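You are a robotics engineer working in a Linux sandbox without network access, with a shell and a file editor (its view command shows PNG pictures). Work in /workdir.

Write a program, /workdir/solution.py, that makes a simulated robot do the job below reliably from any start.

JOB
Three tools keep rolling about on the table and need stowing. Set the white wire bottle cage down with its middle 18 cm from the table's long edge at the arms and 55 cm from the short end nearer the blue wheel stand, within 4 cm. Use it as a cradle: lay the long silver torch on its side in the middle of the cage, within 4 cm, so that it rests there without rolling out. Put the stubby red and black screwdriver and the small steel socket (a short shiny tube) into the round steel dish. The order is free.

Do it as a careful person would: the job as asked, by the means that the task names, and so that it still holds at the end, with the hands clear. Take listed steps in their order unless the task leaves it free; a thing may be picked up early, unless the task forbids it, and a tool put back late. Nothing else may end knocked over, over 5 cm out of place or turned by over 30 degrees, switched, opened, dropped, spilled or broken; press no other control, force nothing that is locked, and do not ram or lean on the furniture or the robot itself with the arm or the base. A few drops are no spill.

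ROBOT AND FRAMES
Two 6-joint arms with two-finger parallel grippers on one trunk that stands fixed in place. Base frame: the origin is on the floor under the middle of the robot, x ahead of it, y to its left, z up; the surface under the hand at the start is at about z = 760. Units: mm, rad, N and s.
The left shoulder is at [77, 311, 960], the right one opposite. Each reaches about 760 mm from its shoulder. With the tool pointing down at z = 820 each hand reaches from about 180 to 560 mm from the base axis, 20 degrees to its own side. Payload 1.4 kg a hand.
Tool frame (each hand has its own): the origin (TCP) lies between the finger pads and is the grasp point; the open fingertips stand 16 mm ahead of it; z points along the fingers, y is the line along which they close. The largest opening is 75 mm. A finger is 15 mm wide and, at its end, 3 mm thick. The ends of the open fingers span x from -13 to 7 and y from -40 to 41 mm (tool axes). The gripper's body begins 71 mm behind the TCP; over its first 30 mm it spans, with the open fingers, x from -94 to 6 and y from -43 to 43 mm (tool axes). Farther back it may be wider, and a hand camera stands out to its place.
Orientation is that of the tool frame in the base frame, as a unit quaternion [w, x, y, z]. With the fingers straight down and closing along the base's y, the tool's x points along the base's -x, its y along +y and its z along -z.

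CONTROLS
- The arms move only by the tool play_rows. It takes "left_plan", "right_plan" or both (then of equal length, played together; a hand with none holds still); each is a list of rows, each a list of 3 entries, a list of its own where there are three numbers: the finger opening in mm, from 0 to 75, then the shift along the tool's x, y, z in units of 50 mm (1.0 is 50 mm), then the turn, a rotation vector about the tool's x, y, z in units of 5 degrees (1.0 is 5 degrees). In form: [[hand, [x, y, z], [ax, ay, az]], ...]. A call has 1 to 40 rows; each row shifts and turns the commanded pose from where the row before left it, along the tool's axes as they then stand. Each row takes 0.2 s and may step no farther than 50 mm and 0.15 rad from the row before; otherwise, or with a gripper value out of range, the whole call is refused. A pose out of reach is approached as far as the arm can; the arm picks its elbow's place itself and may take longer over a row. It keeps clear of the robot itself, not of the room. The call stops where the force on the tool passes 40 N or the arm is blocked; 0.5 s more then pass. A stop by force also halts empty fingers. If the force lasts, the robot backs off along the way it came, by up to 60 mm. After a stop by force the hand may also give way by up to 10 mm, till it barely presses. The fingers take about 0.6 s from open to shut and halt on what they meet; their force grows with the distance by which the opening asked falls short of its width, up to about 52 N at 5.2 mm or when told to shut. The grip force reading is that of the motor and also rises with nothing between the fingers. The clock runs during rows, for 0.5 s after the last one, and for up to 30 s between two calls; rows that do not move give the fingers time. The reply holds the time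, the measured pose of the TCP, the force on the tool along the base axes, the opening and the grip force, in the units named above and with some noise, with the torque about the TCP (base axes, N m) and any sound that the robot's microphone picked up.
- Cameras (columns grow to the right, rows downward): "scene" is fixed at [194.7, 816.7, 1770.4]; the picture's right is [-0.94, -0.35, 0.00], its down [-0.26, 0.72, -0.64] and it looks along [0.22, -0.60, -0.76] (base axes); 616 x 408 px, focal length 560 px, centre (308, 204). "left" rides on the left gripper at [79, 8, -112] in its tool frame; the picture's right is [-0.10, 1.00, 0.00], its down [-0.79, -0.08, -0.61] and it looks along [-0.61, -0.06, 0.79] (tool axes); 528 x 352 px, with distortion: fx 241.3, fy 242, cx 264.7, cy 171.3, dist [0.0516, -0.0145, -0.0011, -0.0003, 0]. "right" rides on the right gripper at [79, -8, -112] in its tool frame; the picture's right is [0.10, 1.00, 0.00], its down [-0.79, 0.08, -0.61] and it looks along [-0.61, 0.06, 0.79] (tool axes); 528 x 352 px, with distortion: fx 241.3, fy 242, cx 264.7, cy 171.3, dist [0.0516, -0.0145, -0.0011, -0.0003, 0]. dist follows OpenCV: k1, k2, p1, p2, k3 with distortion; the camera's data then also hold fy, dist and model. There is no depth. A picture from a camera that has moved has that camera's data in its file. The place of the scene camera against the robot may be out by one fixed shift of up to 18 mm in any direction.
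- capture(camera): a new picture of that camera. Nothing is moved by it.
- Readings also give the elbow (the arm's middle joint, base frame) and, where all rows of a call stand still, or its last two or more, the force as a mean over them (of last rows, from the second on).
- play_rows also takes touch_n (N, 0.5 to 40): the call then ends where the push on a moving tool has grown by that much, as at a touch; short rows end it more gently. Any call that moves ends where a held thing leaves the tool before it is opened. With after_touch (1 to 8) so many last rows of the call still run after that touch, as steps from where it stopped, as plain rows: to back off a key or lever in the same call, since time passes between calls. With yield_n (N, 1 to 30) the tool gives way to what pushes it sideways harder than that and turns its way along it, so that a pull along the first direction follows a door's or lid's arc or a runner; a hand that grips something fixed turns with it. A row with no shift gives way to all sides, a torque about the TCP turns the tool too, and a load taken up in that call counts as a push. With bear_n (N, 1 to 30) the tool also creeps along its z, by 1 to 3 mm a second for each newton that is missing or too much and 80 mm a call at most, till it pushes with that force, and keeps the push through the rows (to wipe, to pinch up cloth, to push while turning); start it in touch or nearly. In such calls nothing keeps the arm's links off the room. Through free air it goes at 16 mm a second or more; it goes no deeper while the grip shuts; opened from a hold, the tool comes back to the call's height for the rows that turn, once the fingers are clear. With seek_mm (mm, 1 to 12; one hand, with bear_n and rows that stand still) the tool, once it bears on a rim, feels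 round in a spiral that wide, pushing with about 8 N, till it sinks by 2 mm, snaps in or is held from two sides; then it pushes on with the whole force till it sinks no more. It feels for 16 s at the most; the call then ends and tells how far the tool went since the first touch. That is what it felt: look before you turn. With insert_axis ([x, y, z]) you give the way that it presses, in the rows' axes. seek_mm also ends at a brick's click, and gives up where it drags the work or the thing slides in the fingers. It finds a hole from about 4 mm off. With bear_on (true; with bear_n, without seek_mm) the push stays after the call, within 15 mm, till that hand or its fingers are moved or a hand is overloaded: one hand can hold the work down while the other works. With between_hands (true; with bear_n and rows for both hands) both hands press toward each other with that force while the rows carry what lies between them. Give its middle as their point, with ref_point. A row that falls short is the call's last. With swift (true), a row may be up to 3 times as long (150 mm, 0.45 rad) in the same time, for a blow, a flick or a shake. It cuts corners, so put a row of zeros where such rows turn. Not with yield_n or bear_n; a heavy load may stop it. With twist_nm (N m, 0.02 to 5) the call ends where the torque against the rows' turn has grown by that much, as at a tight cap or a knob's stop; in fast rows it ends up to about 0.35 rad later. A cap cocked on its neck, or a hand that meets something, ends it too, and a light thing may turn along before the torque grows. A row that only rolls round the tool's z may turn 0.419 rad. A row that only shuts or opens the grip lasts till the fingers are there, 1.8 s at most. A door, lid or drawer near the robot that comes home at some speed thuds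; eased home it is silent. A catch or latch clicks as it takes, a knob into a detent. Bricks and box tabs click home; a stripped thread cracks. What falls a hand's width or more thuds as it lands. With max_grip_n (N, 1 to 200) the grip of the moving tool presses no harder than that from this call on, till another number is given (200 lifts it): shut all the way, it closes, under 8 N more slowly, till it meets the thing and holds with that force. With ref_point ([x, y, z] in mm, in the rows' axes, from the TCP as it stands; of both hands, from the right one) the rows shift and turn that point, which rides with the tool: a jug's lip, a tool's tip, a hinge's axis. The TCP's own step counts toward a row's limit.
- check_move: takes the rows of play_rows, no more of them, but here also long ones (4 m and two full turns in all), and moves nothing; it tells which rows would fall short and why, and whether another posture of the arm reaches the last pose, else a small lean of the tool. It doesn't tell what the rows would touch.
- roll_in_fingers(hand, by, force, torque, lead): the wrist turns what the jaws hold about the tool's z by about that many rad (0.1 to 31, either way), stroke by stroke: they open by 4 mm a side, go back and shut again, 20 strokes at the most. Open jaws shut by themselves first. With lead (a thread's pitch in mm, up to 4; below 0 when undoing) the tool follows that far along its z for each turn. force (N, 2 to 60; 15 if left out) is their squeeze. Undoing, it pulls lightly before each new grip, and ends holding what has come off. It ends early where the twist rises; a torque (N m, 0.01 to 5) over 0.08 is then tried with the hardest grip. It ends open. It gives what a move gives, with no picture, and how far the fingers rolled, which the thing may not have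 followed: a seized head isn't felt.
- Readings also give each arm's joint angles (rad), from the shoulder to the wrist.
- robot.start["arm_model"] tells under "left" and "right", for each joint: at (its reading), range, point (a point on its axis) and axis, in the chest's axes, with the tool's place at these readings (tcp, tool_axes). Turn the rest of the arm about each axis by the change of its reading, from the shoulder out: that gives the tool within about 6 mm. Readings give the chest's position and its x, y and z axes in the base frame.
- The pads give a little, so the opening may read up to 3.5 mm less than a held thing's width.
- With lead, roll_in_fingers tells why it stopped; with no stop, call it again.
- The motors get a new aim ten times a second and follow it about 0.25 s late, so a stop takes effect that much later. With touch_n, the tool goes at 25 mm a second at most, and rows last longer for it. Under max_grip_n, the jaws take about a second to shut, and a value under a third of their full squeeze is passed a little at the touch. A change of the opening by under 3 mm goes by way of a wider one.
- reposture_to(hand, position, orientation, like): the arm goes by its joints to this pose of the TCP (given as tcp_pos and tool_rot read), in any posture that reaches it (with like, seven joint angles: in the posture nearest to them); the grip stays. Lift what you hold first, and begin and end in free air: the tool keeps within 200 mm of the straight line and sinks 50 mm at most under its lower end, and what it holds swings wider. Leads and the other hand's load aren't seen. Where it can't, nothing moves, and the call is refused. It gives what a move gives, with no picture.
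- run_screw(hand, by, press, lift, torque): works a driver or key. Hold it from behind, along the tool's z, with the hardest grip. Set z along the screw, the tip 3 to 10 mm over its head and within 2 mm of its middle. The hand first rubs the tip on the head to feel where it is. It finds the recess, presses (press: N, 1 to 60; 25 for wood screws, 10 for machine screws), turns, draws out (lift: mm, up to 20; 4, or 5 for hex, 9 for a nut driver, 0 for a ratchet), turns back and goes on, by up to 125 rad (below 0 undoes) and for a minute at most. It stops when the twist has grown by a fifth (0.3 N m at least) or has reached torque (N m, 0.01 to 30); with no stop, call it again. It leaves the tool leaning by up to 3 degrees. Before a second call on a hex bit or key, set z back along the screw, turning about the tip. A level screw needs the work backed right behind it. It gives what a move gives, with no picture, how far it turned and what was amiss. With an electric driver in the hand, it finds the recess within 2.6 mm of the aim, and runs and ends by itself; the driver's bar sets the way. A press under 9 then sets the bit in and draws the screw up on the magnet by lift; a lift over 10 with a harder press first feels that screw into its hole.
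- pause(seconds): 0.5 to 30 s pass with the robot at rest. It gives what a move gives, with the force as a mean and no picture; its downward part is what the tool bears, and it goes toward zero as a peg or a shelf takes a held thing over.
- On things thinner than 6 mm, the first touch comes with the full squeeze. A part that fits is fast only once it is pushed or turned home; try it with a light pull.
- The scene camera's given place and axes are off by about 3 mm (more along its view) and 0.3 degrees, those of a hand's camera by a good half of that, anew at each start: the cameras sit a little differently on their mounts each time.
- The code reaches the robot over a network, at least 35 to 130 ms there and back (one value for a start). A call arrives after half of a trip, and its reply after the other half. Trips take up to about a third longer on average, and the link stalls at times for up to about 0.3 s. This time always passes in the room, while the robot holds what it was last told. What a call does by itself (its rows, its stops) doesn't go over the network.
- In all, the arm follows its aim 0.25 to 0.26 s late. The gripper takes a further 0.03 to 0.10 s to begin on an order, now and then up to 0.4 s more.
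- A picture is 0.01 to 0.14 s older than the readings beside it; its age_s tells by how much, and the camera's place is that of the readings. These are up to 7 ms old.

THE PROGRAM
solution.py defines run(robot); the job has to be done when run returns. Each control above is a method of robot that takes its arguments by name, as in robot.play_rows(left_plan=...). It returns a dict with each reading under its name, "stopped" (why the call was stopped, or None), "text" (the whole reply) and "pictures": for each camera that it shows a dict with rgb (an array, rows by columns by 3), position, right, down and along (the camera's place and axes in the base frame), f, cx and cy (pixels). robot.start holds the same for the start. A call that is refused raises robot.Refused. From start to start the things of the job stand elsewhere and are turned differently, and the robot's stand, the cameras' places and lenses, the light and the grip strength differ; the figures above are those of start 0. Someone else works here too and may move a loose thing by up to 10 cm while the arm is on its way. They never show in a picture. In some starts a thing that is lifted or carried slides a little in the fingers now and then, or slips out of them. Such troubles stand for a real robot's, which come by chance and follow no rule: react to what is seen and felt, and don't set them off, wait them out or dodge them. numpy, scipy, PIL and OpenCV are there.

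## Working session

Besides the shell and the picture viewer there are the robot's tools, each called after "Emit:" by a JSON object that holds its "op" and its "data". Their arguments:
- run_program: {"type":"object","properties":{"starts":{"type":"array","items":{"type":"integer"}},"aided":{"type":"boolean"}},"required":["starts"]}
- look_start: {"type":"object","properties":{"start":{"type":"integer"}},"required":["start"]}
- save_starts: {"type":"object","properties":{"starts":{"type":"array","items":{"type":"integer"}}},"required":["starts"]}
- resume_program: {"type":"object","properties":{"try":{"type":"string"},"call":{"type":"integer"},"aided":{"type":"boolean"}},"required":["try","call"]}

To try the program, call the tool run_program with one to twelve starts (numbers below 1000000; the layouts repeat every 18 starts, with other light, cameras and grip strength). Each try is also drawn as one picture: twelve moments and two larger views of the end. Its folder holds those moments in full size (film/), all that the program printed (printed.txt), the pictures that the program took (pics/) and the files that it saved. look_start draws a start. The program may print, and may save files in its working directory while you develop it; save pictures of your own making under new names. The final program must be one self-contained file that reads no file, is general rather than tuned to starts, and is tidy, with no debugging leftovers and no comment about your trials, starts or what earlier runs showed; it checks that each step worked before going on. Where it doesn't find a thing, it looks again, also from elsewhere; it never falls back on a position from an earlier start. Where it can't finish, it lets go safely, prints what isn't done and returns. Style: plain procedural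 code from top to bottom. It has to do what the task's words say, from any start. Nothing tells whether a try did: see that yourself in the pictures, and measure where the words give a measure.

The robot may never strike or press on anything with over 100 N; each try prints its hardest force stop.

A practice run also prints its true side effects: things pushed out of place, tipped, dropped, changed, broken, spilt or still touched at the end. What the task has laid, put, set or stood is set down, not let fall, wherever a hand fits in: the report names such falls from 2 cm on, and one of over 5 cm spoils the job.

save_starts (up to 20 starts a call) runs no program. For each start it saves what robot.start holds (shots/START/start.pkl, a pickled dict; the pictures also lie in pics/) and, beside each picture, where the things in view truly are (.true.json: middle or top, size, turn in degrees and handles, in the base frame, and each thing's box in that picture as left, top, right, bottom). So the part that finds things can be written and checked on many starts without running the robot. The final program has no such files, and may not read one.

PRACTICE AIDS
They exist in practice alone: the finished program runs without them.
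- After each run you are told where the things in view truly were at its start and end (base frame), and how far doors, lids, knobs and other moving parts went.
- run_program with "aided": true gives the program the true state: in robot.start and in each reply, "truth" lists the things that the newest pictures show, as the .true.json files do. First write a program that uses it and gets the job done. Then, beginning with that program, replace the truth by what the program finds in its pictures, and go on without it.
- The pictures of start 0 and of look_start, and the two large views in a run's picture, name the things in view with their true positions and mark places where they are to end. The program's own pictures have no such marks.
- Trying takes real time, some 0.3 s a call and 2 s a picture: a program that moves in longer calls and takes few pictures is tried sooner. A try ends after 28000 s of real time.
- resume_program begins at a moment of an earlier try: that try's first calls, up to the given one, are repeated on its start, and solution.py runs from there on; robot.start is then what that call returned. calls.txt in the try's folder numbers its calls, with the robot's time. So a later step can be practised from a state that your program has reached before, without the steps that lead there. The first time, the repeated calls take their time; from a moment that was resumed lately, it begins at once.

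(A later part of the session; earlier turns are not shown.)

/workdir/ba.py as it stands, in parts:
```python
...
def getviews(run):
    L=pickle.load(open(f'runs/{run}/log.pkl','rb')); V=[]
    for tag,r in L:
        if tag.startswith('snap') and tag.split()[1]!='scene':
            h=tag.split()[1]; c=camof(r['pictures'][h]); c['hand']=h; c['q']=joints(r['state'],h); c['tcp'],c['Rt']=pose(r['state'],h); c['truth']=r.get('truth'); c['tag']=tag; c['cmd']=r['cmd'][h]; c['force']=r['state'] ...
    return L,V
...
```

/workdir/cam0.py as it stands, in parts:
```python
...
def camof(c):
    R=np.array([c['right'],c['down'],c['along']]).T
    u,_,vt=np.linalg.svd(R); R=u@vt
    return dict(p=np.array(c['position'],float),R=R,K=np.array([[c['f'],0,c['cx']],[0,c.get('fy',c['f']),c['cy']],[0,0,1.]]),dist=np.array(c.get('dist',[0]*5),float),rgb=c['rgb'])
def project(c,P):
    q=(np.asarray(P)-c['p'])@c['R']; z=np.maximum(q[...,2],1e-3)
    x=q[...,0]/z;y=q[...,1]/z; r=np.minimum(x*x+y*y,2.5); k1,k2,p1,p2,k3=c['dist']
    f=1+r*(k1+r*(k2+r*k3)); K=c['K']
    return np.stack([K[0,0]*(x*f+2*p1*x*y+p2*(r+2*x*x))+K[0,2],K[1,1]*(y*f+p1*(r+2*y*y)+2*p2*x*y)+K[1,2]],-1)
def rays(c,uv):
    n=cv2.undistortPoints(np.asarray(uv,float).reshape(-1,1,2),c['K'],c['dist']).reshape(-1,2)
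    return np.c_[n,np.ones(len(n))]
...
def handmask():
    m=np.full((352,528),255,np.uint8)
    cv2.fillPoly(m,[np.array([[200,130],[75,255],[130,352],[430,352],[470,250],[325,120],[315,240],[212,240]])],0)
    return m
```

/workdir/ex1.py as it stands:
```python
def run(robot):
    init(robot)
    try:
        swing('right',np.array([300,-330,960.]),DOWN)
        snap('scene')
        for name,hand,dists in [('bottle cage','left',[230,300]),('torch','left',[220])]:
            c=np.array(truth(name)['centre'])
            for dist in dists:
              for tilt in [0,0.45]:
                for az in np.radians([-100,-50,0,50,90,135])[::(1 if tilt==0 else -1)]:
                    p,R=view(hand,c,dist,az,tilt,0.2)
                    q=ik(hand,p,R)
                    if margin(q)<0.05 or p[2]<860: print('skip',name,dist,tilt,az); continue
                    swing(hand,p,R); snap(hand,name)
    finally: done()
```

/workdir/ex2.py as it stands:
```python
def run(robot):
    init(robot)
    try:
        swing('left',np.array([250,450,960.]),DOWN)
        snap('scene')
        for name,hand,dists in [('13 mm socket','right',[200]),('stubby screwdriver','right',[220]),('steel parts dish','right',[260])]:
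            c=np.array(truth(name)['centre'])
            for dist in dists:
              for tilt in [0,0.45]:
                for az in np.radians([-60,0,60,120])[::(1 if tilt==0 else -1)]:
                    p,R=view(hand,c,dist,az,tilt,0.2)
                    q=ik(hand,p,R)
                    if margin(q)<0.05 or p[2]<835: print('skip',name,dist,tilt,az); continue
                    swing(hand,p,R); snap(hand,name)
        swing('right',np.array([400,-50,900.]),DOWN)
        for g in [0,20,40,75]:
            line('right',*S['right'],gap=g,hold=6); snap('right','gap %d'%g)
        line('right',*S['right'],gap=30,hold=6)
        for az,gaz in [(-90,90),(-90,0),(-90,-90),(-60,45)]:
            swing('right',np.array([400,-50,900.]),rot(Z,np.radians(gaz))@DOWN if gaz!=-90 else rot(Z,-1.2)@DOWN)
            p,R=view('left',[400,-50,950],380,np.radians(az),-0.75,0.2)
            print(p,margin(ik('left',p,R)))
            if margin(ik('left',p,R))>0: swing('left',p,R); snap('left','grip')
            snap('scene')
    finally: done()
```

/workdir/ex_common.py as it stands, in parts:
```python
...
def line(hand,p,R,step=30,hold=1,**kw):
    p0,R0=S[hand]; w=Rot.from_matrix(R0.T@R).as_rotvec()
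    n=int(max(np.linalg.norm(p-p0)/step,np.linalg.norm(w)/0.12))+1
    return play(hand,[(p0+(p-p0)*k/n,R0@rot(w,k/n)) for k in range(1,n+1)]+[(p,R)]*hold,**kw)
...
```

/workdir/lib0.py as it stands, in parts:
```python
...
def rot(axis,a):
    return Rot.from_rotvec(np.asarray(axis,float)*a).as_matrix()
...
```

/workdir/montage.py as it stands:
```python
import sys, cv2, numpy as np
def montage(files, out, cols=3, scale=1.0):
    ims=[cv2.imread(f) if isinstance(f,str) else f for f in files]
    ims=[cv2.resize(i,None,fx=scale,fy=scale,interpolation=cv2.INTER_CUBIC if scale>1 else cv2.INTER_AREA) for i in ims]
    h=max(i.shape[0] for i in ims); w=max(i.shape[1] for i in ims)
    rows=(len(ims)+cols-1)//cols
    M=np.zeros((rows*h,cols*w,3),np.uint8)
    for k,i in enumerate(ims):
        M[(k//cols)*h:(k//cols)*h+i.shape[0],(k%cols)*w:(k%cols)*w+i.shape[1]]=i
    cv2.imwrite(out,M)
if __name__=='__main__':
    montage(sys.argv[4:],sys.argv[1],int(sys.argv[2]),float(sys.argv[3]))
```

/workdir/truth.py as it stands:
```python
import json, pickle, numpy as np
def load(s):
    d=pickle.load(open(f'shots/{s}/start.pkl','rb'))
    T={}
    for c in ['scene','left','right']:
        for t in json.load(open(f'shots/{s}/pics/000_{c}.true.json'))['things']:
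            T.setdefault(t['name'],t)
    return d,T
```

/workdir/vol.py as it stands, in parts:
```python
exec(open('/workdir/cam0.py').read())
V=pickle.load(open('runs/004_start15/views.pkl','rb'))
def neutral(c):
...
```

View /workdir/v/m0.png

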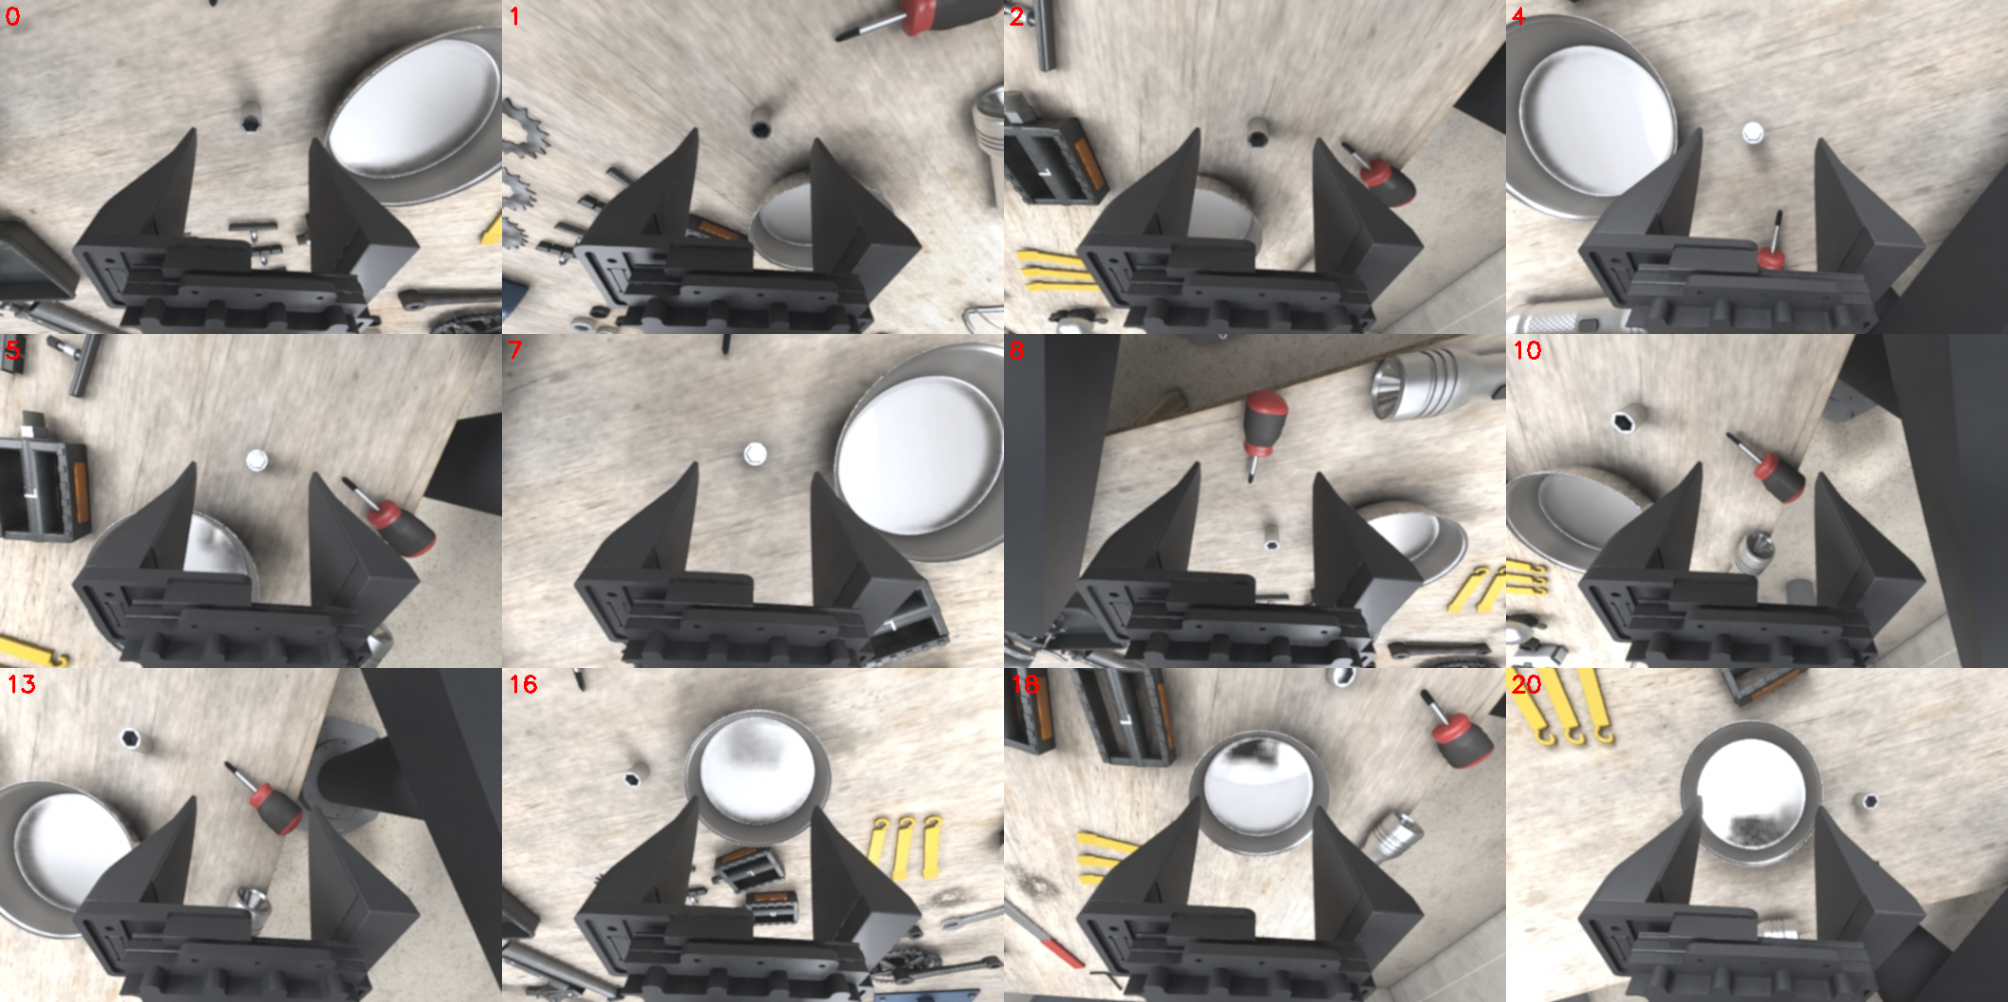

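View /workdir/v/m1.png

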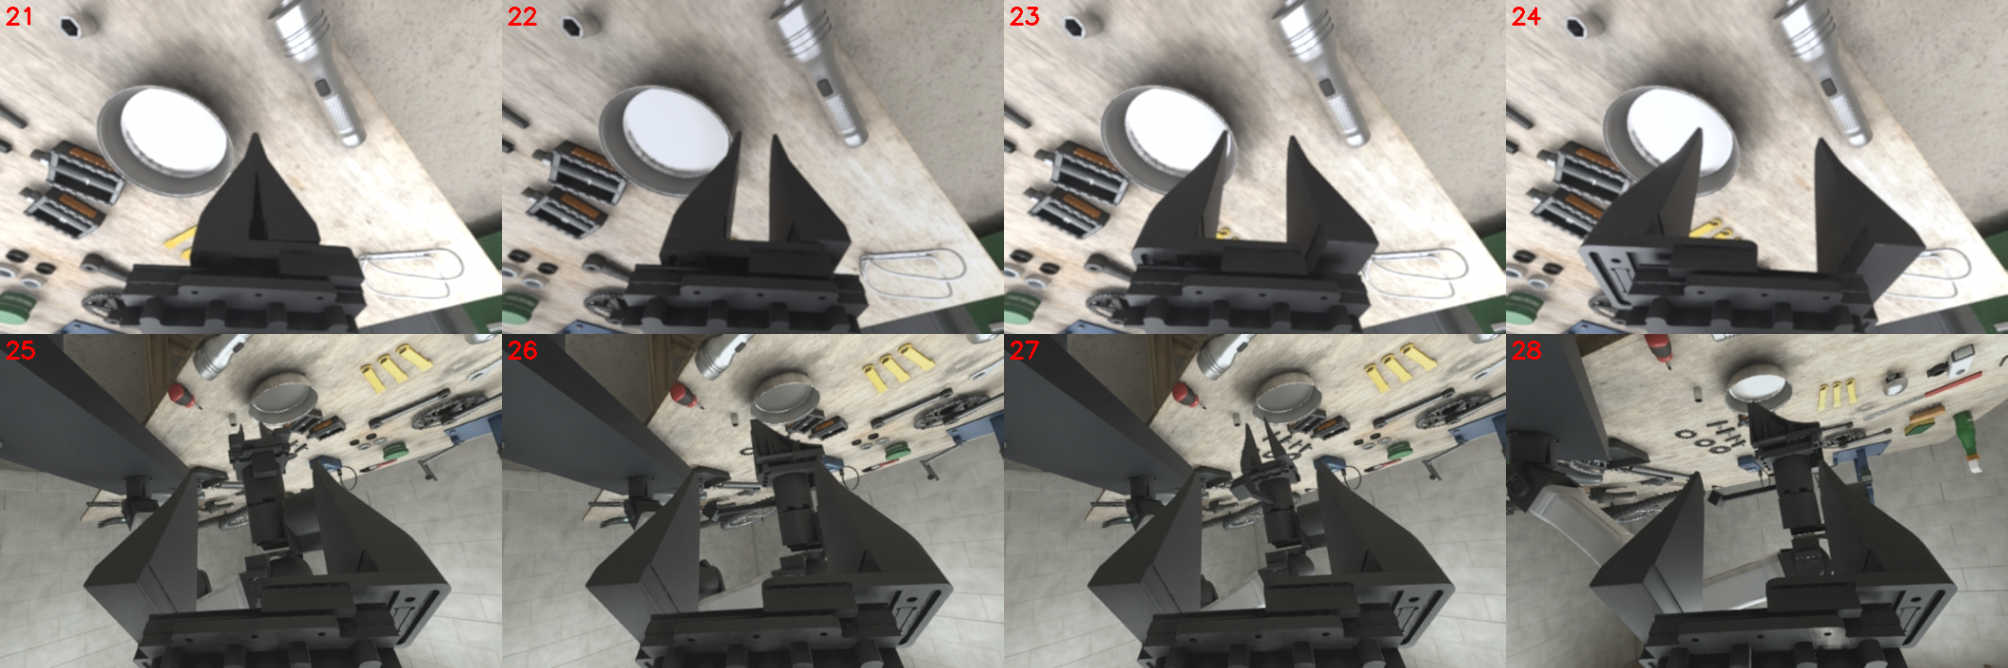

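```bash
cd /workdir; python3 - <<'E'
exec(open('cam0.py').read())
V=pickle.load(open('runs/005_start0/views.pkl','rb'))
L=pickle.load(open('runs/005_start0/log.pkl','rb'))
def g(im): return (255*(im/255.)**0.55).astype(np.uint8)[:,:,::-1]
ims=[cv2.resize(g(V[i]['rgb'][60:240,190:370]),None,fx=3,fy=3,interpolation=cv2.INTER_CUBIC) for i in [26,27,28]]
sc=[r for t,r in L if t.startswith('snap scene')][1:]
for r in sc[:3]:
    c=camof(r['pictures']['scene']); u=project(c,np.array([400,-50,980.]))
    ims.append(cv2.resize(g(cv2.getRectSubPix(c['rgb'],(180,180),tuple(u))),None,fx=3,fy=3,interpolation=cv2.INTER_CUBIC))
montage(ims,'v/m0.png',3)
ims=[]
for i in [21,24]:
    im=cv2.resize(g(V[i]['rgb'][110:300,60:470]),None,fx=4,fy=4,interpolation=cv2.INTER_CUBIC).copy()
    for u in range(60,470,20): cv2.putText(im,str(u),((u-60)*4,12),0,0.4,(0,0,255),1); cv2.line(im,((u-60)*4+2,0),((u-60)*4+2,760),(255,128,0),1)
    for v in range(120,300,20): cv2.putText(im,str(v),(0,(v-110)*4),0,0.4,(0,0,255),1); cv2.line(im,(0,(v-110)*4+2),(1640,(v-110)*4+2),(255,128,0),1)
    ims.append(im)
montage(ims,'v/m1.png',1)
print([ (t,r['state']['right_finger_gap']) for t,r in L if 'gap' in t])
E
```

```text
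[('snap right gap 0', 0.2), ('snap right gap 20', 20.0), ('snap right gap 40', 39.9), ('snap right gap 75', 74.9)]
```

View /workdir/v/m0.png

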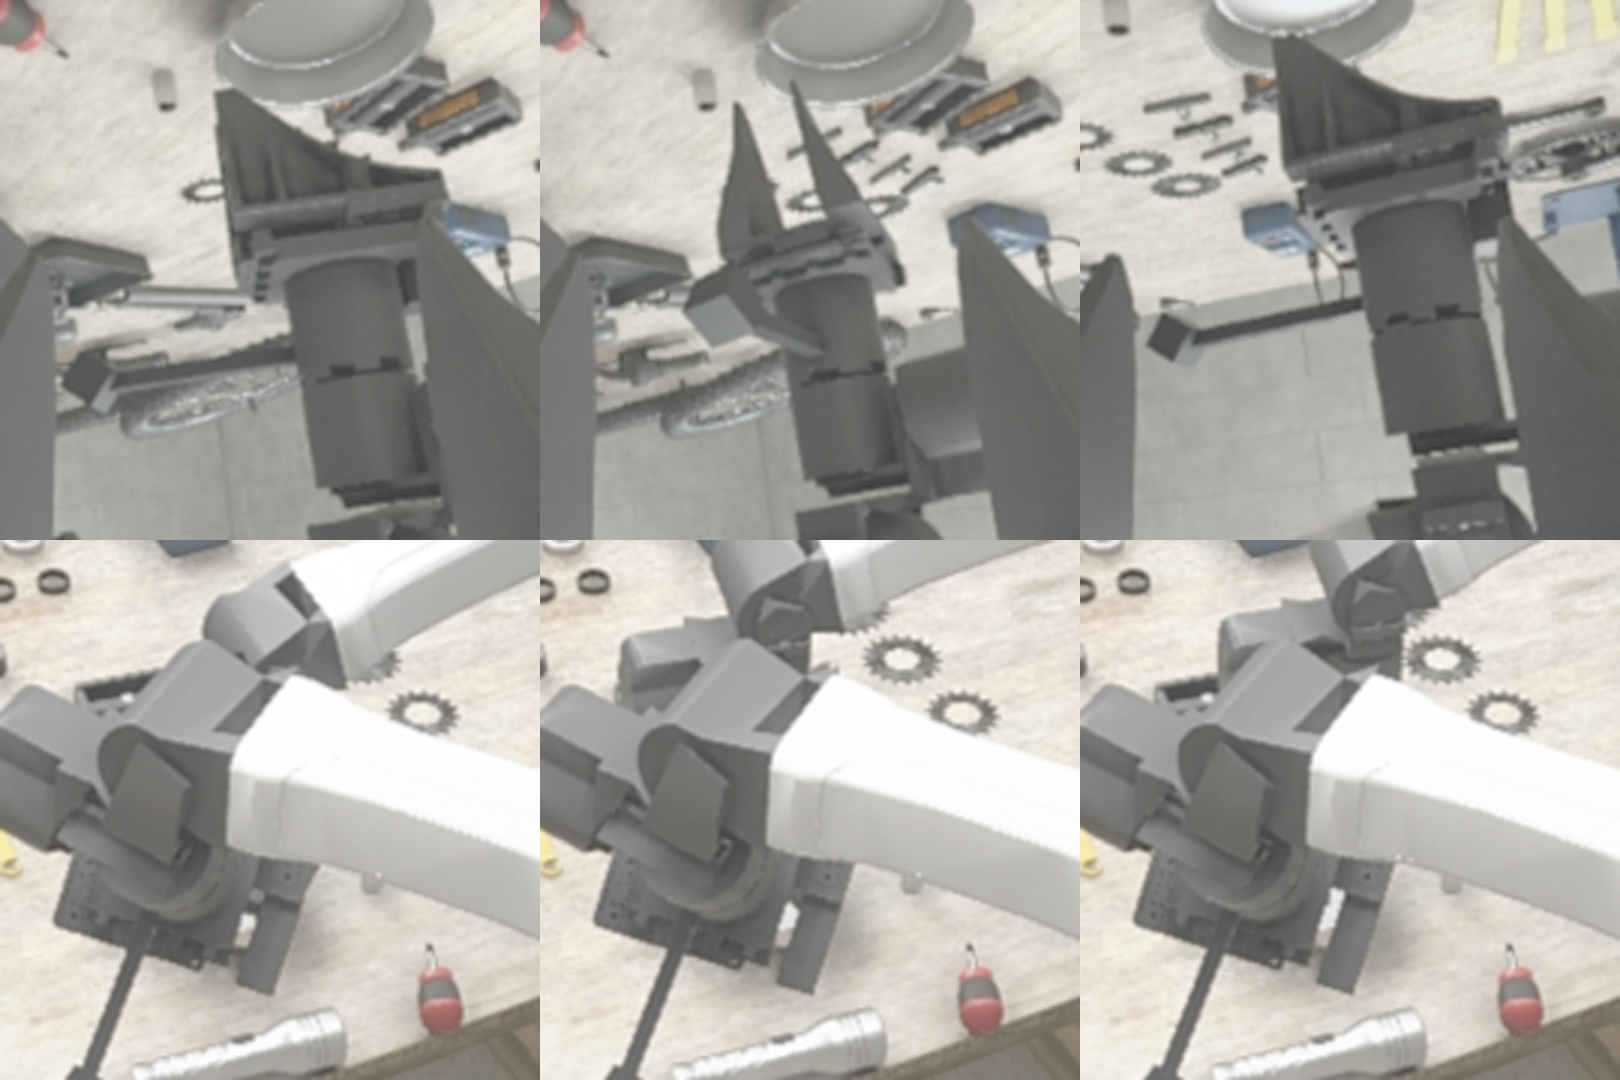

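View /workdir/v/m1.png

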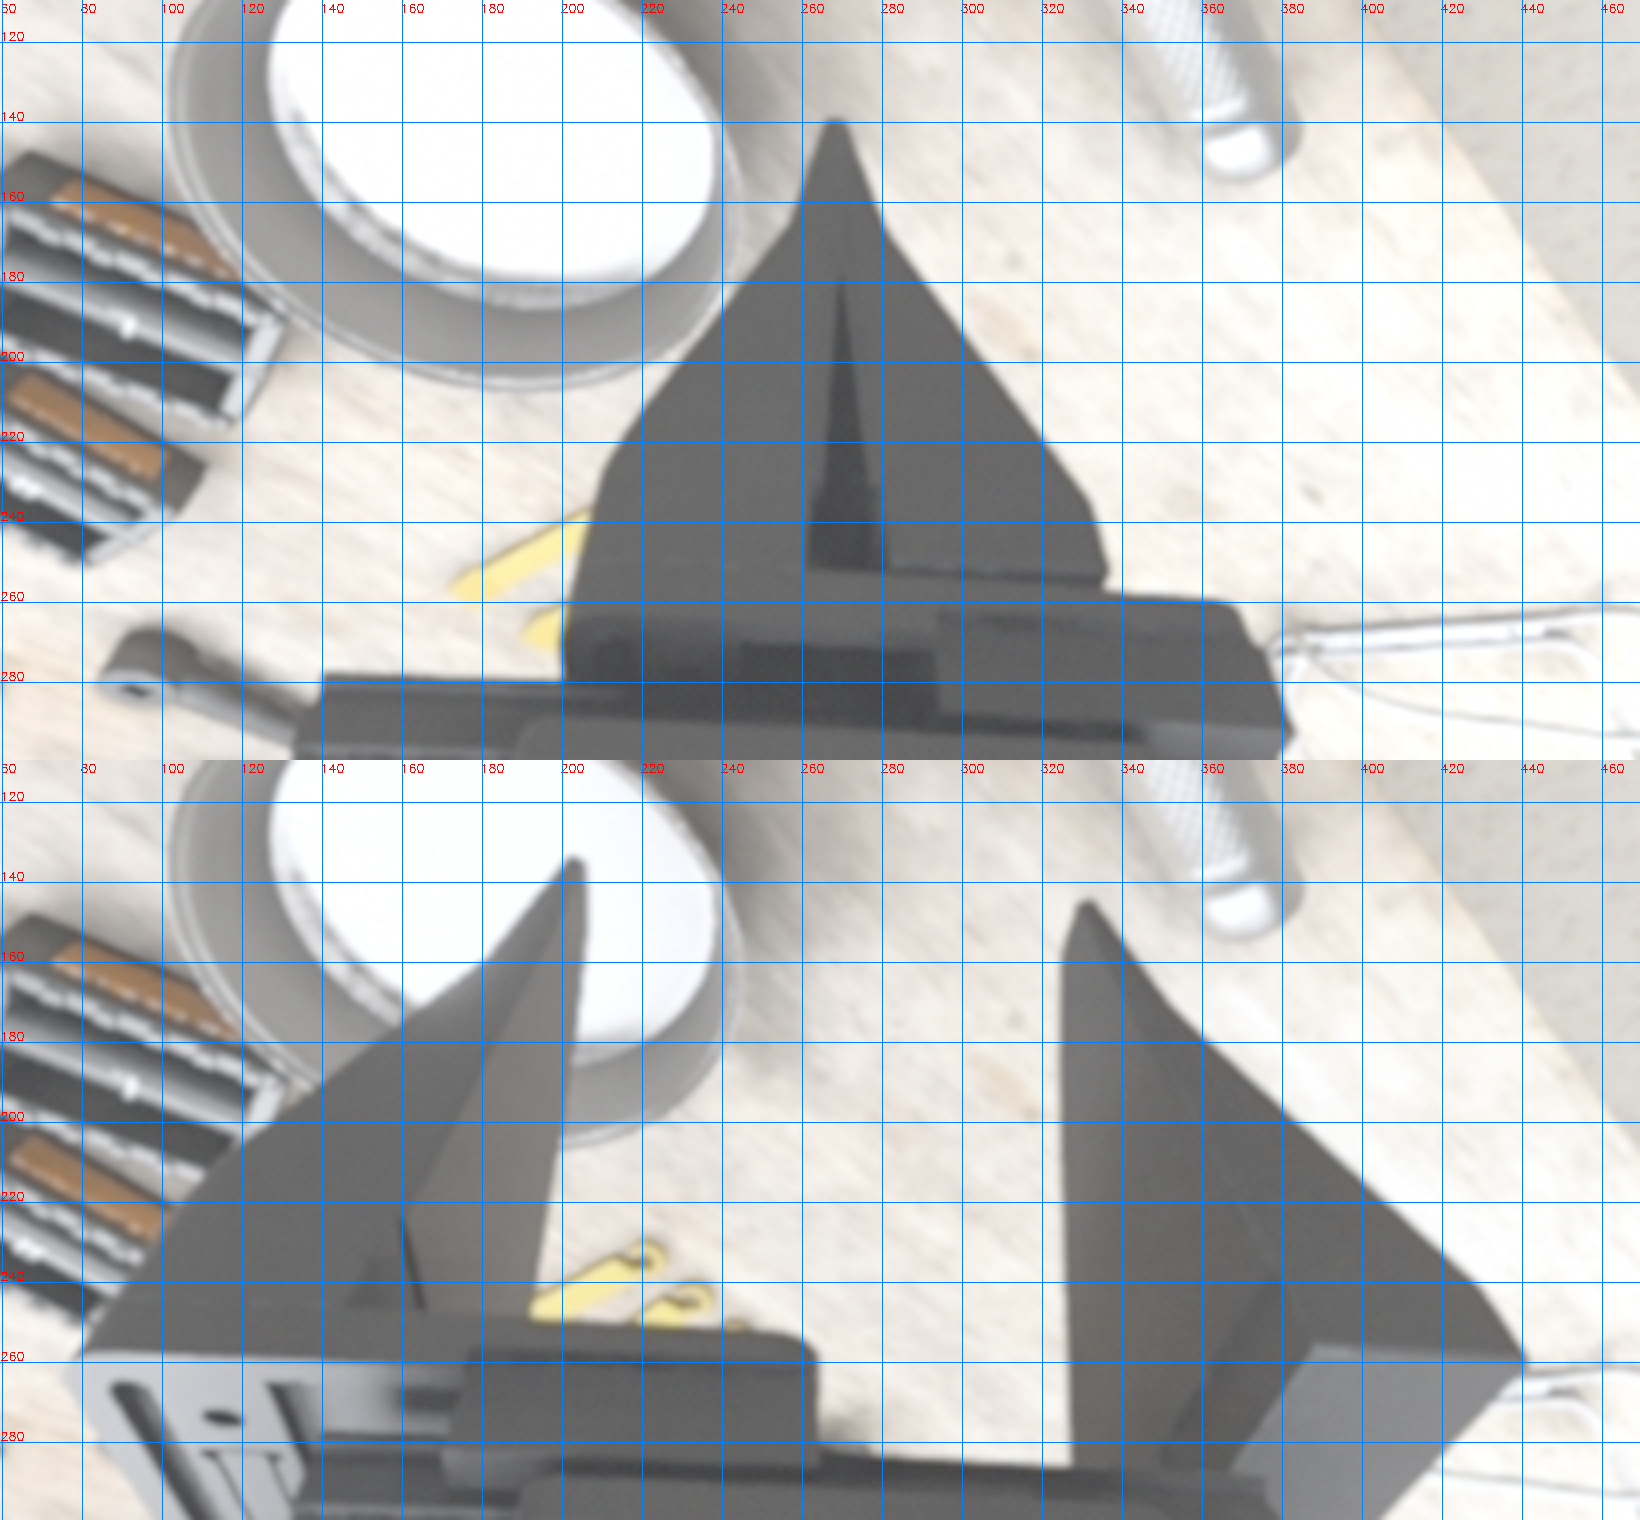

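```bash
cd /workdir; cat > fitcage.py <<'E'
exec(open('/workdir/cam0.py').read())
from scipy.interpolate import CubicSpline
from scipy.optimize import minimize
from scipy.ndimage import map_coordinates
V=pickle.load(open('runs/005_start0/views.pkl','rb'))
c=V[21]; Rc=c['Rt'].T@c['R0']; pc=c['Rt'].T@(c['p0']-c['tcp'])
for a,b in [((270,139),(332,144)),((281,167),(352,172)),((332,236),(430,243)),((337,253),(441,260)),((266,139),(203,134)),((257,165),(182,159)),((211,225),(108,215))]:
    d=rays(c,[a,b])@Rc.T; s=np.sign(b[0]-a[0])
    t=np.linalg.lstsq(np.c_[d[1],-d[0]],np.array([0,37.4*s,0]),rcond=None)[0]
    print('finger',pc+d[0]*t[1])
V=pickle.load(open('runs/004_start15/views.pkl','rb'))[:15]
def neutral(c,s):
    im=cv2.GaussianBlur(c['rgb'].astype(np.float32),(0,0),0.6)
    w=np.log((im[...,0]+5)/(im[...,2]+5))
    bg=cv2.medianBlur(np.clip(w*400+100,0,255).astype(np.uint8),41).astype(np.float32)
    return cv2.GaussianBlur(np.clip((bg-100)/400-w,0,0.12),(0,0),s)
wing=np.array([[-42,9,3],[-54,14,5],[-61,26,14],[-64,38,30],[-56,41,46],[-35,39,55],[0,36,62],[35,33,66],[52,35,61],[66,39,44],[66,32,22],[58,15,7],[45,8,3]],float)
toe=np.array([[-45,8,3],[-62,8,4],[-71,8,14],[-73,8,28],[-74,5,42]],float)
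def curve(P,n):
    t=np.r_[0,np.cumsum(np.linalg.norm(np.diff(P,axis=0),axis=1))]
    return CubicSpline(t,P,bc_type='natural')(np.linspace(0,t[-1],n))
def pts(x):
    w=x[3:3+wing.size].reshape(-1,3); t=x[3+wing.size:].reshape(-1,3)
    P=np.r_[curve(w,100),curve(t,25)]; P=np.r_[P,P*[1,-1,1]]
    return P@rot(Z,x[2]/100).T+[x[0],x[1],760]
x0=np.r_[440,480,np.radians(120)*100,wing.ravel(),toe.ravel()]; x=x0.copy()
hm=handmask()
for s in [3,1.8,1.2]:
    N=[neutral(c,s) for c in V]; Ms=[hm[tuple(np.clip(project(c,pts(x)).round().astype(int)[:,::-1],0,[351,527]).T)]>0 for c in V]
    def cost(x):
        P=pts(x); o=0
        for c,n,m in zip(V,N,Ms):
            uv=project(c,P); o+=(map_coordinates(n,[uv[:,1],uv[:,0]],order=1)*m).mean()
        return -o*1000+0.02*((x-x0)[3:]**2).sum()
    x=minimize(cost,x,method='L-BFGS-B',options=dict(eps=0.05,maxiter=60)).x
print(x[:2],np.degrees(x[2]/100)); print(x[3:].reshape(-1,3).round(1).tolist())
P=(pts(x)-[x[0],x[1],760])@rot(Z,x[2]/100); print(P.min(0),P.max(0))
ims=[]
for c in V[:8]:
    im=cv2.resize(c['rgb'][:230,150:400,::-1],None,fx=2,fy=2,interpolation=cv2.INTER_CUBIC).copy()
    for u in (project(c,pts(x))-[150,0]+.5)*2-.5: cv2.circle(im,tuple(u.round().astype(int)),0,(0,0,255),1)
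    ims.append(im)
montage(ims,'v/m0.png',4)
V=pickle.load(open('runs/004_start15/views.pkl','rb'))
ims=[]
for i in [20,21,22,23,24,25]:
    c=V[i]; Rt=rot(Z,np.radians(-86)); g=np.stack(np.broadcast_arrays(np.arange(-100,100,.25)[None,:],np.arange(-40,40,.25)[:,None],0),-1)@Rt.T+[283,306,780]
    uv=project(c,g).astype(np.float32); im=cv2.remap(c['rgb'],uv[...,0],uv[...,1],cv2.INTER_CUBIC)[:,:,::-1].copy()
    for k in range(0,800,40): cv2.line(im,(k,0),(k,10),(0,0,255)); cv2.putText(im,str(k//4-100),(k,25),0,0.35,(0,0,255))
    for k in range(0,320,20): cv2.line(im,(0,k),(800,k),(255,128,0) if k%40==0 else (200,200,0))
    ims.append(im); print(i,Rt.T@(c['p']-[283,306,780]))
montage(ims,'v/m1.png',2)
E
python3 fitcage.py
```

```text
finger [ 7.034  2.318 13.186]
finger [  5.541   7.772 -11.706]
finger [  7.152  24.449 -54.645]
finger [  6.749  24.77  -61.507]
finger [ 5.622  0.087 15.222]
finger [  6.152  -4.699 -12.443]
finger [  4.885 -21.148 -51.295]
[439.428 481.393] 118.26694602050547
[[-38.4, 6.2, 4.9], [-58.5, 11.5, 5.2], [-64.6, 25.2, 14.2], [-65.7, 37.2, 31.3], [-56.6, 39.5, 46.3], [-35.5, 37.8, 55.6], [-0.3, 35.3, 61.7], [34.4, 32.7, 65.7], [51.2, 34.9, 62.0], [62.3, 38.2, 42.9], [64.4, 30.5, 21.1], [55.2, 13.7, 5.5], [32.6, 5.2, 2.1], [-39.2, 5.6, 6.9], [-60.2, 9.7, 4.3], [-59.6, 9.6, 3.3], [-75.8, 6.7, 26.7], [-75.3, 1.2, 42.2]]
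[-77.055 -39.458   1.478] [64.686 39.458 65.704]
20 [  2.947  -2.423 222.32 ]
21 [ -3.767  -7.56  226.733]
22 [ -9.904  -8.606 226.191]
23 [-15.629  -6.578 224.695]
24 [-16.497   2.118 221.946]
25 [-12.412   7.344 218.291]
```

View /workdir/v/m0.png

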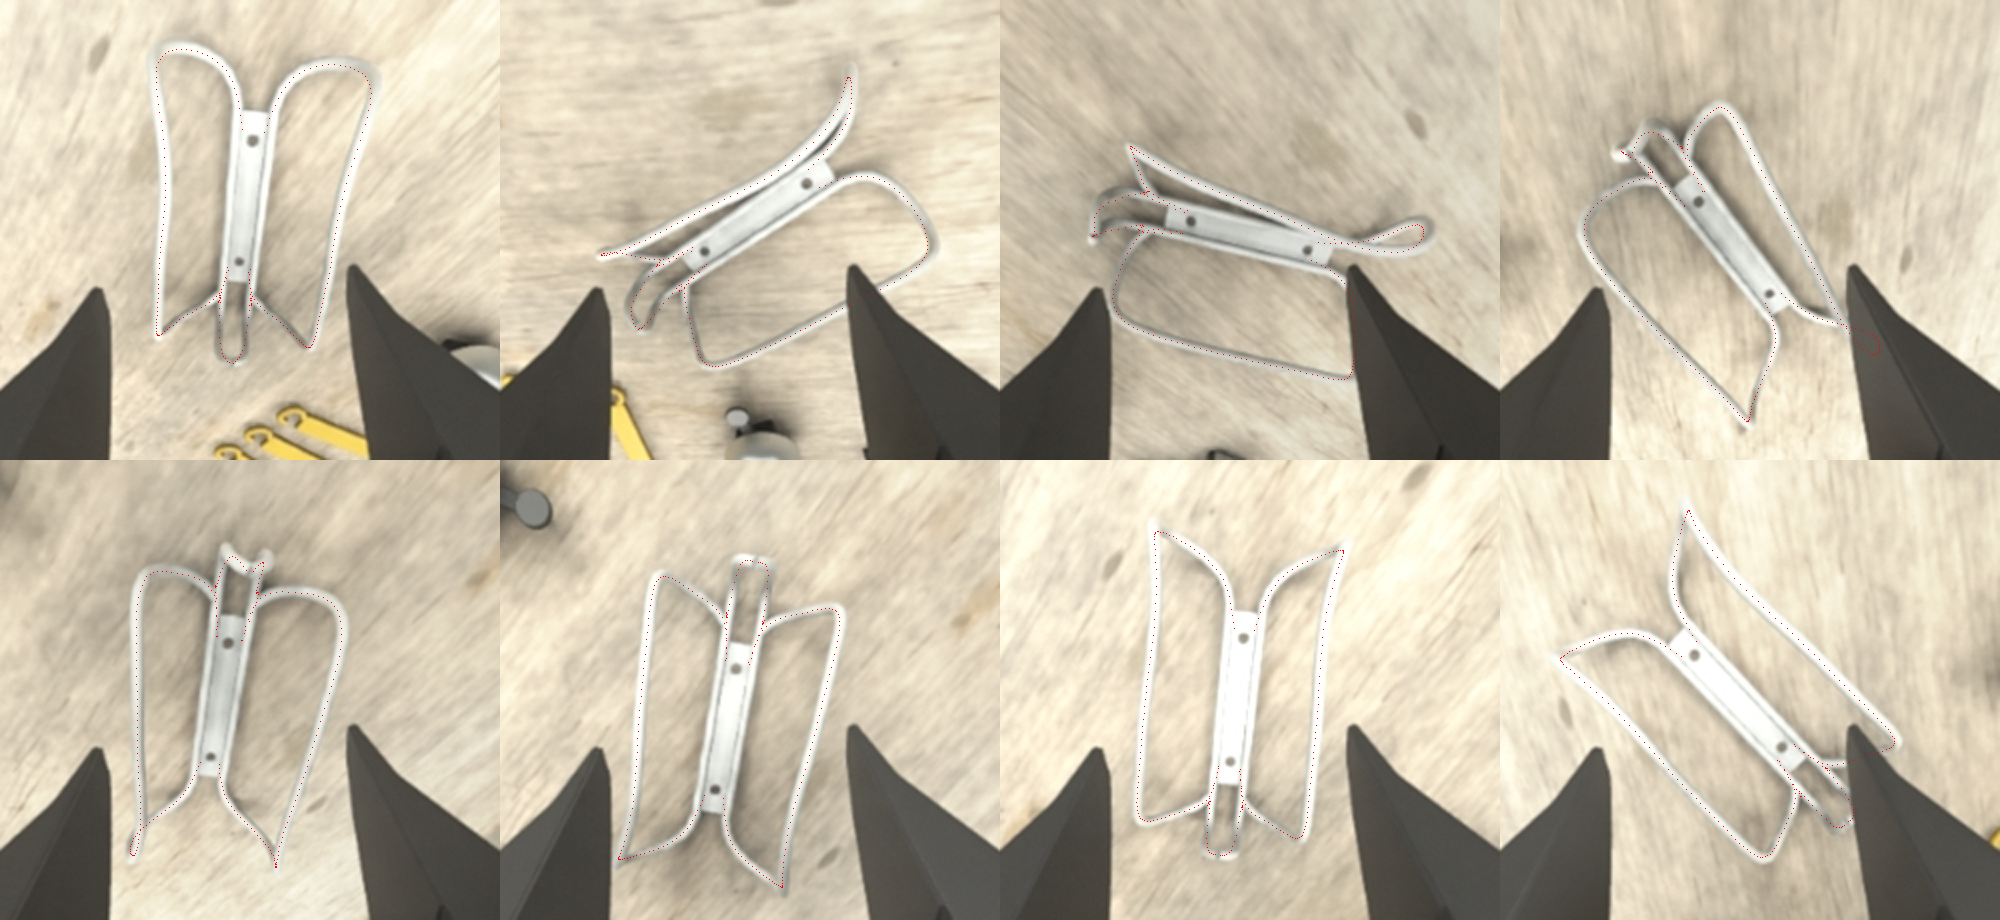

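View /workdir/v/m1.png

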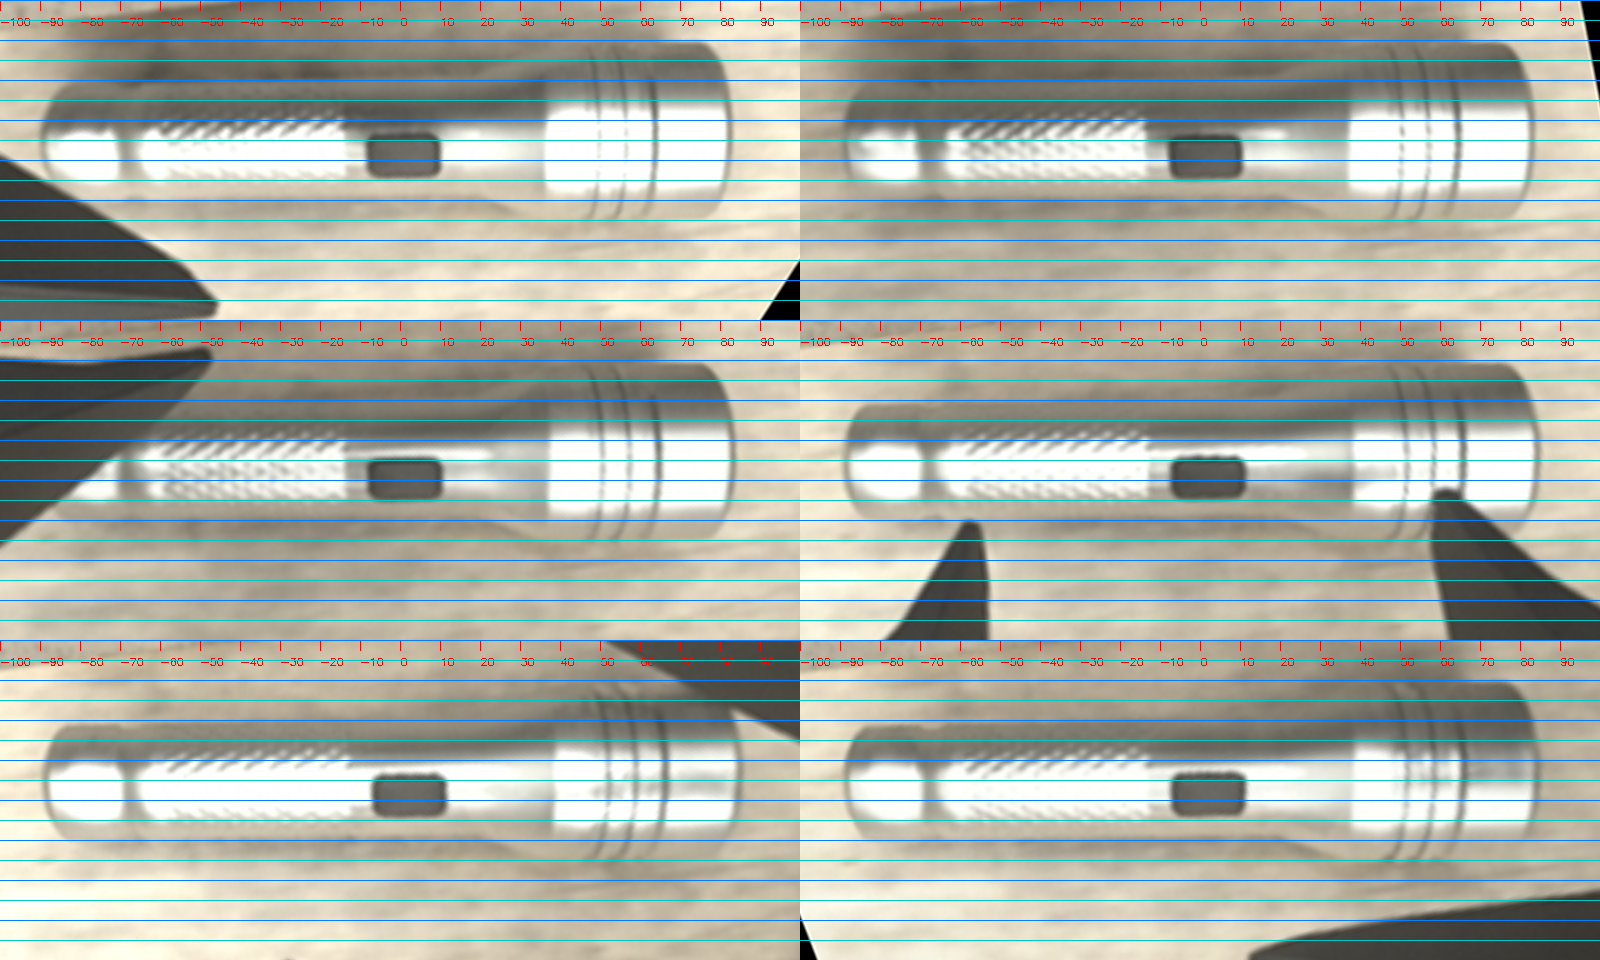

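Emit:
{"op": "save_starts", "data": {"starts": [18,19,20,21,22,23,24,25,26,27,28,29,30,31,32,33,34,35,36,37]}}

```text
shots/18: start.pkl, pics/000_scene.true.json, pics/000_right.true.json, pics/000_left.true.json
shots/19: start.pkl, pics/000_scene.true.json, pics/000_right.true.json, pics/000_left.true.json
shots/20: start.pkl, pics/000_scene.true.json, pics/000_right.true.json, pics/000_left.true.json
shots/21: start.pkl, pics/000_scene.true.json, pics/000_right.true.json, pics/000_left.true.json
shots/22: start.pkl, pics/000_scene.true.json, pics/000_right.true.json, pics/000_left.true.json
shots/23: start.pkl, pics/000_scene.true.json, pics/000_right.true.json, pics/000_left.true.json
shots/24: start.pkl, pics/000_scene.true.json, pics/000_right.true.json, pics/000_left.true.json
shots/25: start.pkl, pics/000_scene.true.json, pics/000_right.true.json, pics/000_left.true.json
shots/26: start.pkl, pics/000_scene.true.json, pics/000_right.true.json, pics/000_left.true.json
shots/27: start.pkl, pics/000_scene.true.json, pics/000_right.true.json, pics/000_left.true.json
shots/28: start.pkl, pics/000_scene.true.json, pics/000_right.true.json, pics/000_left.true.json
shots/29: start.pkl, pics/000_scene.true.json, pics/000_right.true.json, pics/000_left.true.json
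shots/30: start.pkl, pics/000_scene.true.json, pics/000_right.true.json, pics/000_left.true.json
shots/31: start.pkl, pics/000_scene.true.json, pics/000_right.true.json, pics/000_left.true.json
shots/32: start.pkl, pics/000_scene.true.json, pics/000_right.true.json, pics/000_left.true.json
shots/33: start.pkl, pics/000_scene.true.json, pics/000_right.true.json, pics/000_left.true.json
shots/34: start.pkl, pics/000_scene.true.json, pics/000_right.true.json, pics/000_left.true.json
shots/35: start.pkl, pics/000_scene.true.json, pics/000_right.true.json, pics/000_left.true.json
shots/36: start.pkl, pics/000_scene.true.json, pics/000_right.true.json, pics/000_left.true.json
shots/37: start.pkl, pics/000_scene.true.json, pics/000_right.true.json, pics/000_left.true.json
```

Emit:
{"op": "save_starts", "data": {"starts": [38,39,40,41,42,43,44,45,46,47,48,49,50,51,52,53,54,55,56,57]}}

```text
shots/38: start.pkl, pics/000_scene.true.json, pics/000_right.true.json, pics/000_left.true.json
shots/39: start.pkl, pics/000_scene.true.json, pics/000_right.true.json, pics/000_left.true.json
shots/40: start.pkl, pics/000_scene.true.json, pics/000_right.true.json, pics/000_left.true.json
shots/41: start.pkl, pics/000_scene.true.json, pics/000_right.true.json, pics/000_left.true.json
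shots/42: start.pkl, pics/000_scene.true.json, pics/000_right.true.json, pics/000_left.true.json
shots/43: start.pkl, pics/000_scene.true.json, pics/000_right.true.json, pics/000_left.true.json
shots/44: start.pkl, pics/000_scene.true.json, pics/000_right.true.json, pics/000_left.true.json
shots/45: start.pkl, pics/000_scene.true.json, pics/000_right.true.json, pics/000_left.true.json
shots/46: start.pkl, pics/000_scene.true.json, pics/000_right.true.json, pics/000_left.true.json
shots/47: start.pkl, pics/000_scene.true.json, pics/000_right.true.json, pics/000_left.true.json
shots/48: start.pkl, pics/000_scene.true.json, pics/000_right.true.json, pics/000_left.true.json
shots/49: start.pkl, pics/000_scene.true.json, pics/000_right.true.json, pics/000_left.true.json
shots/50: start.pkl, pics/000_scene.true.json, pics/000_right.true.json, pics/000_left.true.json
shots/51: start.pkl, pics/000_scene.true.json, pics/000_right.true.json, pics/000_left.true.json
shots/52: start.pkl, pics/000_scene.true.json, pics/000_right.true.json, pics/000_left.true.json
shots/53: start.pkl, pics/000_scene.true.json, pics/000_right.true.json, pics/000_left.true.json
shots/54: start.pkl, pics/000_scene.true.json, pics/000_right.true.json, pics/000_left.true.json
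shots/55: start.pkl, pics/000_scene.true.json, pics/000_right.true.json, pics/000_left.true.json
shots/56: start.pkl, pics/000_scene.true.json, pics/000_right.true.json, pics/000_left.true.json
shots/57: start.pkl, pics/000_scene.true.json, pics/000_right.true.json, pics/000_left.true.json
```

Emit:
{"op": "save_starts", "data": {"starts": [58,59,60,61,62,63,64,65,66,67,68,69,70,71,72,73,74,75,76,77]}}

```text
shots/58: start.pkl, pics/000_scene.true.json, pics/000_right.true.json, pics/000_left.true.json
shots/59: start.pkl, pics/000_scene.true.json, pics/000_right.true.json, pics/000_left.true.json
shots/60: start.pkl, pics/000_scene.true.json, pics/000_right.true.json, pics/000_left.true.json
shots/61: start.pkl, pics/000_scene.true.json, pics/000_right.true.json, pics/000_left.true.json
shots/62: start.pkl, pics/000_scene.true.json, pics/000_right.true.json, pics/000_left.true.json
shots/63: start.pkl, pics/000_scene.true.json, pics/000_right.true.json, pics/000_left.true.json
shots/64: start.pkl, pics/000_scene.true.json, pics/000_right.true.json, pics/000_left.true.json
shots/65: start.pkl, pics/000_scene.true.json, pics/000_right.true.json, pics/000_left.true.json
shots/66: start.pkl, pics/000_scene.true.json, pics/000_right.true.json, pics/000_left.true.json
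shots/67: start.pkl, pics/000_scene.true.json, pics/000_right.true.json, pics/000_left.true.json
shots/68: start.pkl, pics/000_scene.true.json, pics/000_right.true.json, pics/000_left.true.json
shots/69: start.pkl, pics/000_scene.true.json, pics/000_right.true.json, pics/000_left.true.json
shots/70: start.pkl, pics/000_scene.true.json, pics/000_right.true.json, pics/000_left.true.json
shots/71: start.pkl, pics/000_scene.true.json, pics/000_right.true.json, pics/000_left.true.json
shots/72: start.pkl, pics/000_scene.true.json, pics/000_right.true.json, pics/000_left.true.json
shots/73: start.pkl, pics/000_scene.true.json, pics/000_right.true.json, pics/000_left.true.json
shots/74: start.pkl, pics/000_scene.true.json, pics/000_right.true.json, pics/000_left.true.json
shots/75: start.pkl, pics/000_scene.true.json, pics/000_right.true.json, pics/000_left.true.json
shots/76: start.pkl, pics/000_scene.true.json, pics/000_right.true.json, pics/000_left.true.json
shots/77: start.pkl, pics/000_scene.true.json, pics/000_right.true.json, pics/000_left.true.json
```

```bash
cd /workdir; python3 - <<'E'
from truth import *
import cv2
from montage import montage
ims=[]
for s in range(18,78):
    d,T=load(s); d0,T0=load(s%18)
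    im=d['pictures']['scene']['rgb'][:,:,::-1].copy()
    cv2.putText(im,str(s),(5,45),0,1.6,(0,0,255),3); ims.append(im)
    if s<30: print(s,d['pictures']['scene']['position'],d['pictures']['scene']['f'],T['bottle cage']['centre']==T0['bottle cage']['centre'],T['13 mm socket']['centre']==T0['13 mm socket']['centre'],T['table front strip']['top']==T0['table front strip']['top'],d['left_tcp_pos'],d['pictures']['left']['f'],d['pictures']['left']['rgb'].shape)
montage(ims[:30],'v/m0.png',6,0.53);montage(ims[30:],'v/m1.png',6,0.53)
E
```

```text
18 [1223.5   24.2 1625.5] 527.5 True True True [262.9, 458.5, 1013.5] 241.3 (352, 528, 3)
19 [ 291.9  857.3 1786.8] 560.5 True True True [253.2, 470.2, 1027.3] 241.3 (352, 528, 3)
20 [ 988.5  645.5 1629.3] 498.5 True True True [158.8, 540.1, 992.6] 241.3 (352, 528, 3)
21 [ 676.9 -427.5 1791.7] 560.5 True True True [277.6, 442.3, 1028.8] 241.3 (352, 528, 3)
22 [ 947.5 -585.4 2035.2] 560.5 True True True [274.5, 451.1, 991.5] 241.3 (352, 528, 3)
23 [ 971.8   -8.5 1810.2] 531.7 True True True [252.6, 470.2, 1025.7] 241.3 (352, 528, 3)
24 [ 899.4  735.  1607.7] 506.1 True True True [158.0, 537.2, 1034.2] 241.3 (352, 528, 3)
25 [ 968.  -110.1 1776.7] 504.9 True True True [250.3, 479.0, 1029.6] 241.3 (352, 528, 3)
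26 [1091.8   66.3 1729.2] 472.3 True True True [252.8, 476.1, 991.9] 241.3 (352, 528, 3)
27 [1092.1 -268.7 1642.8] 484.2 True True True [276.8, 441.1, 990.7] 241.3 (352, 528, 3)
28 [1281.7  -73.9 1611.3] 529.0 True True True [311.9, 118.9, 992.4] 241.3 (352, 528, 3)
29 [ 241.3  810.8 1796.2] 560.5 True True True [248.6, 479.8, 1014.7] 241.3 (352, 528, 3)
```

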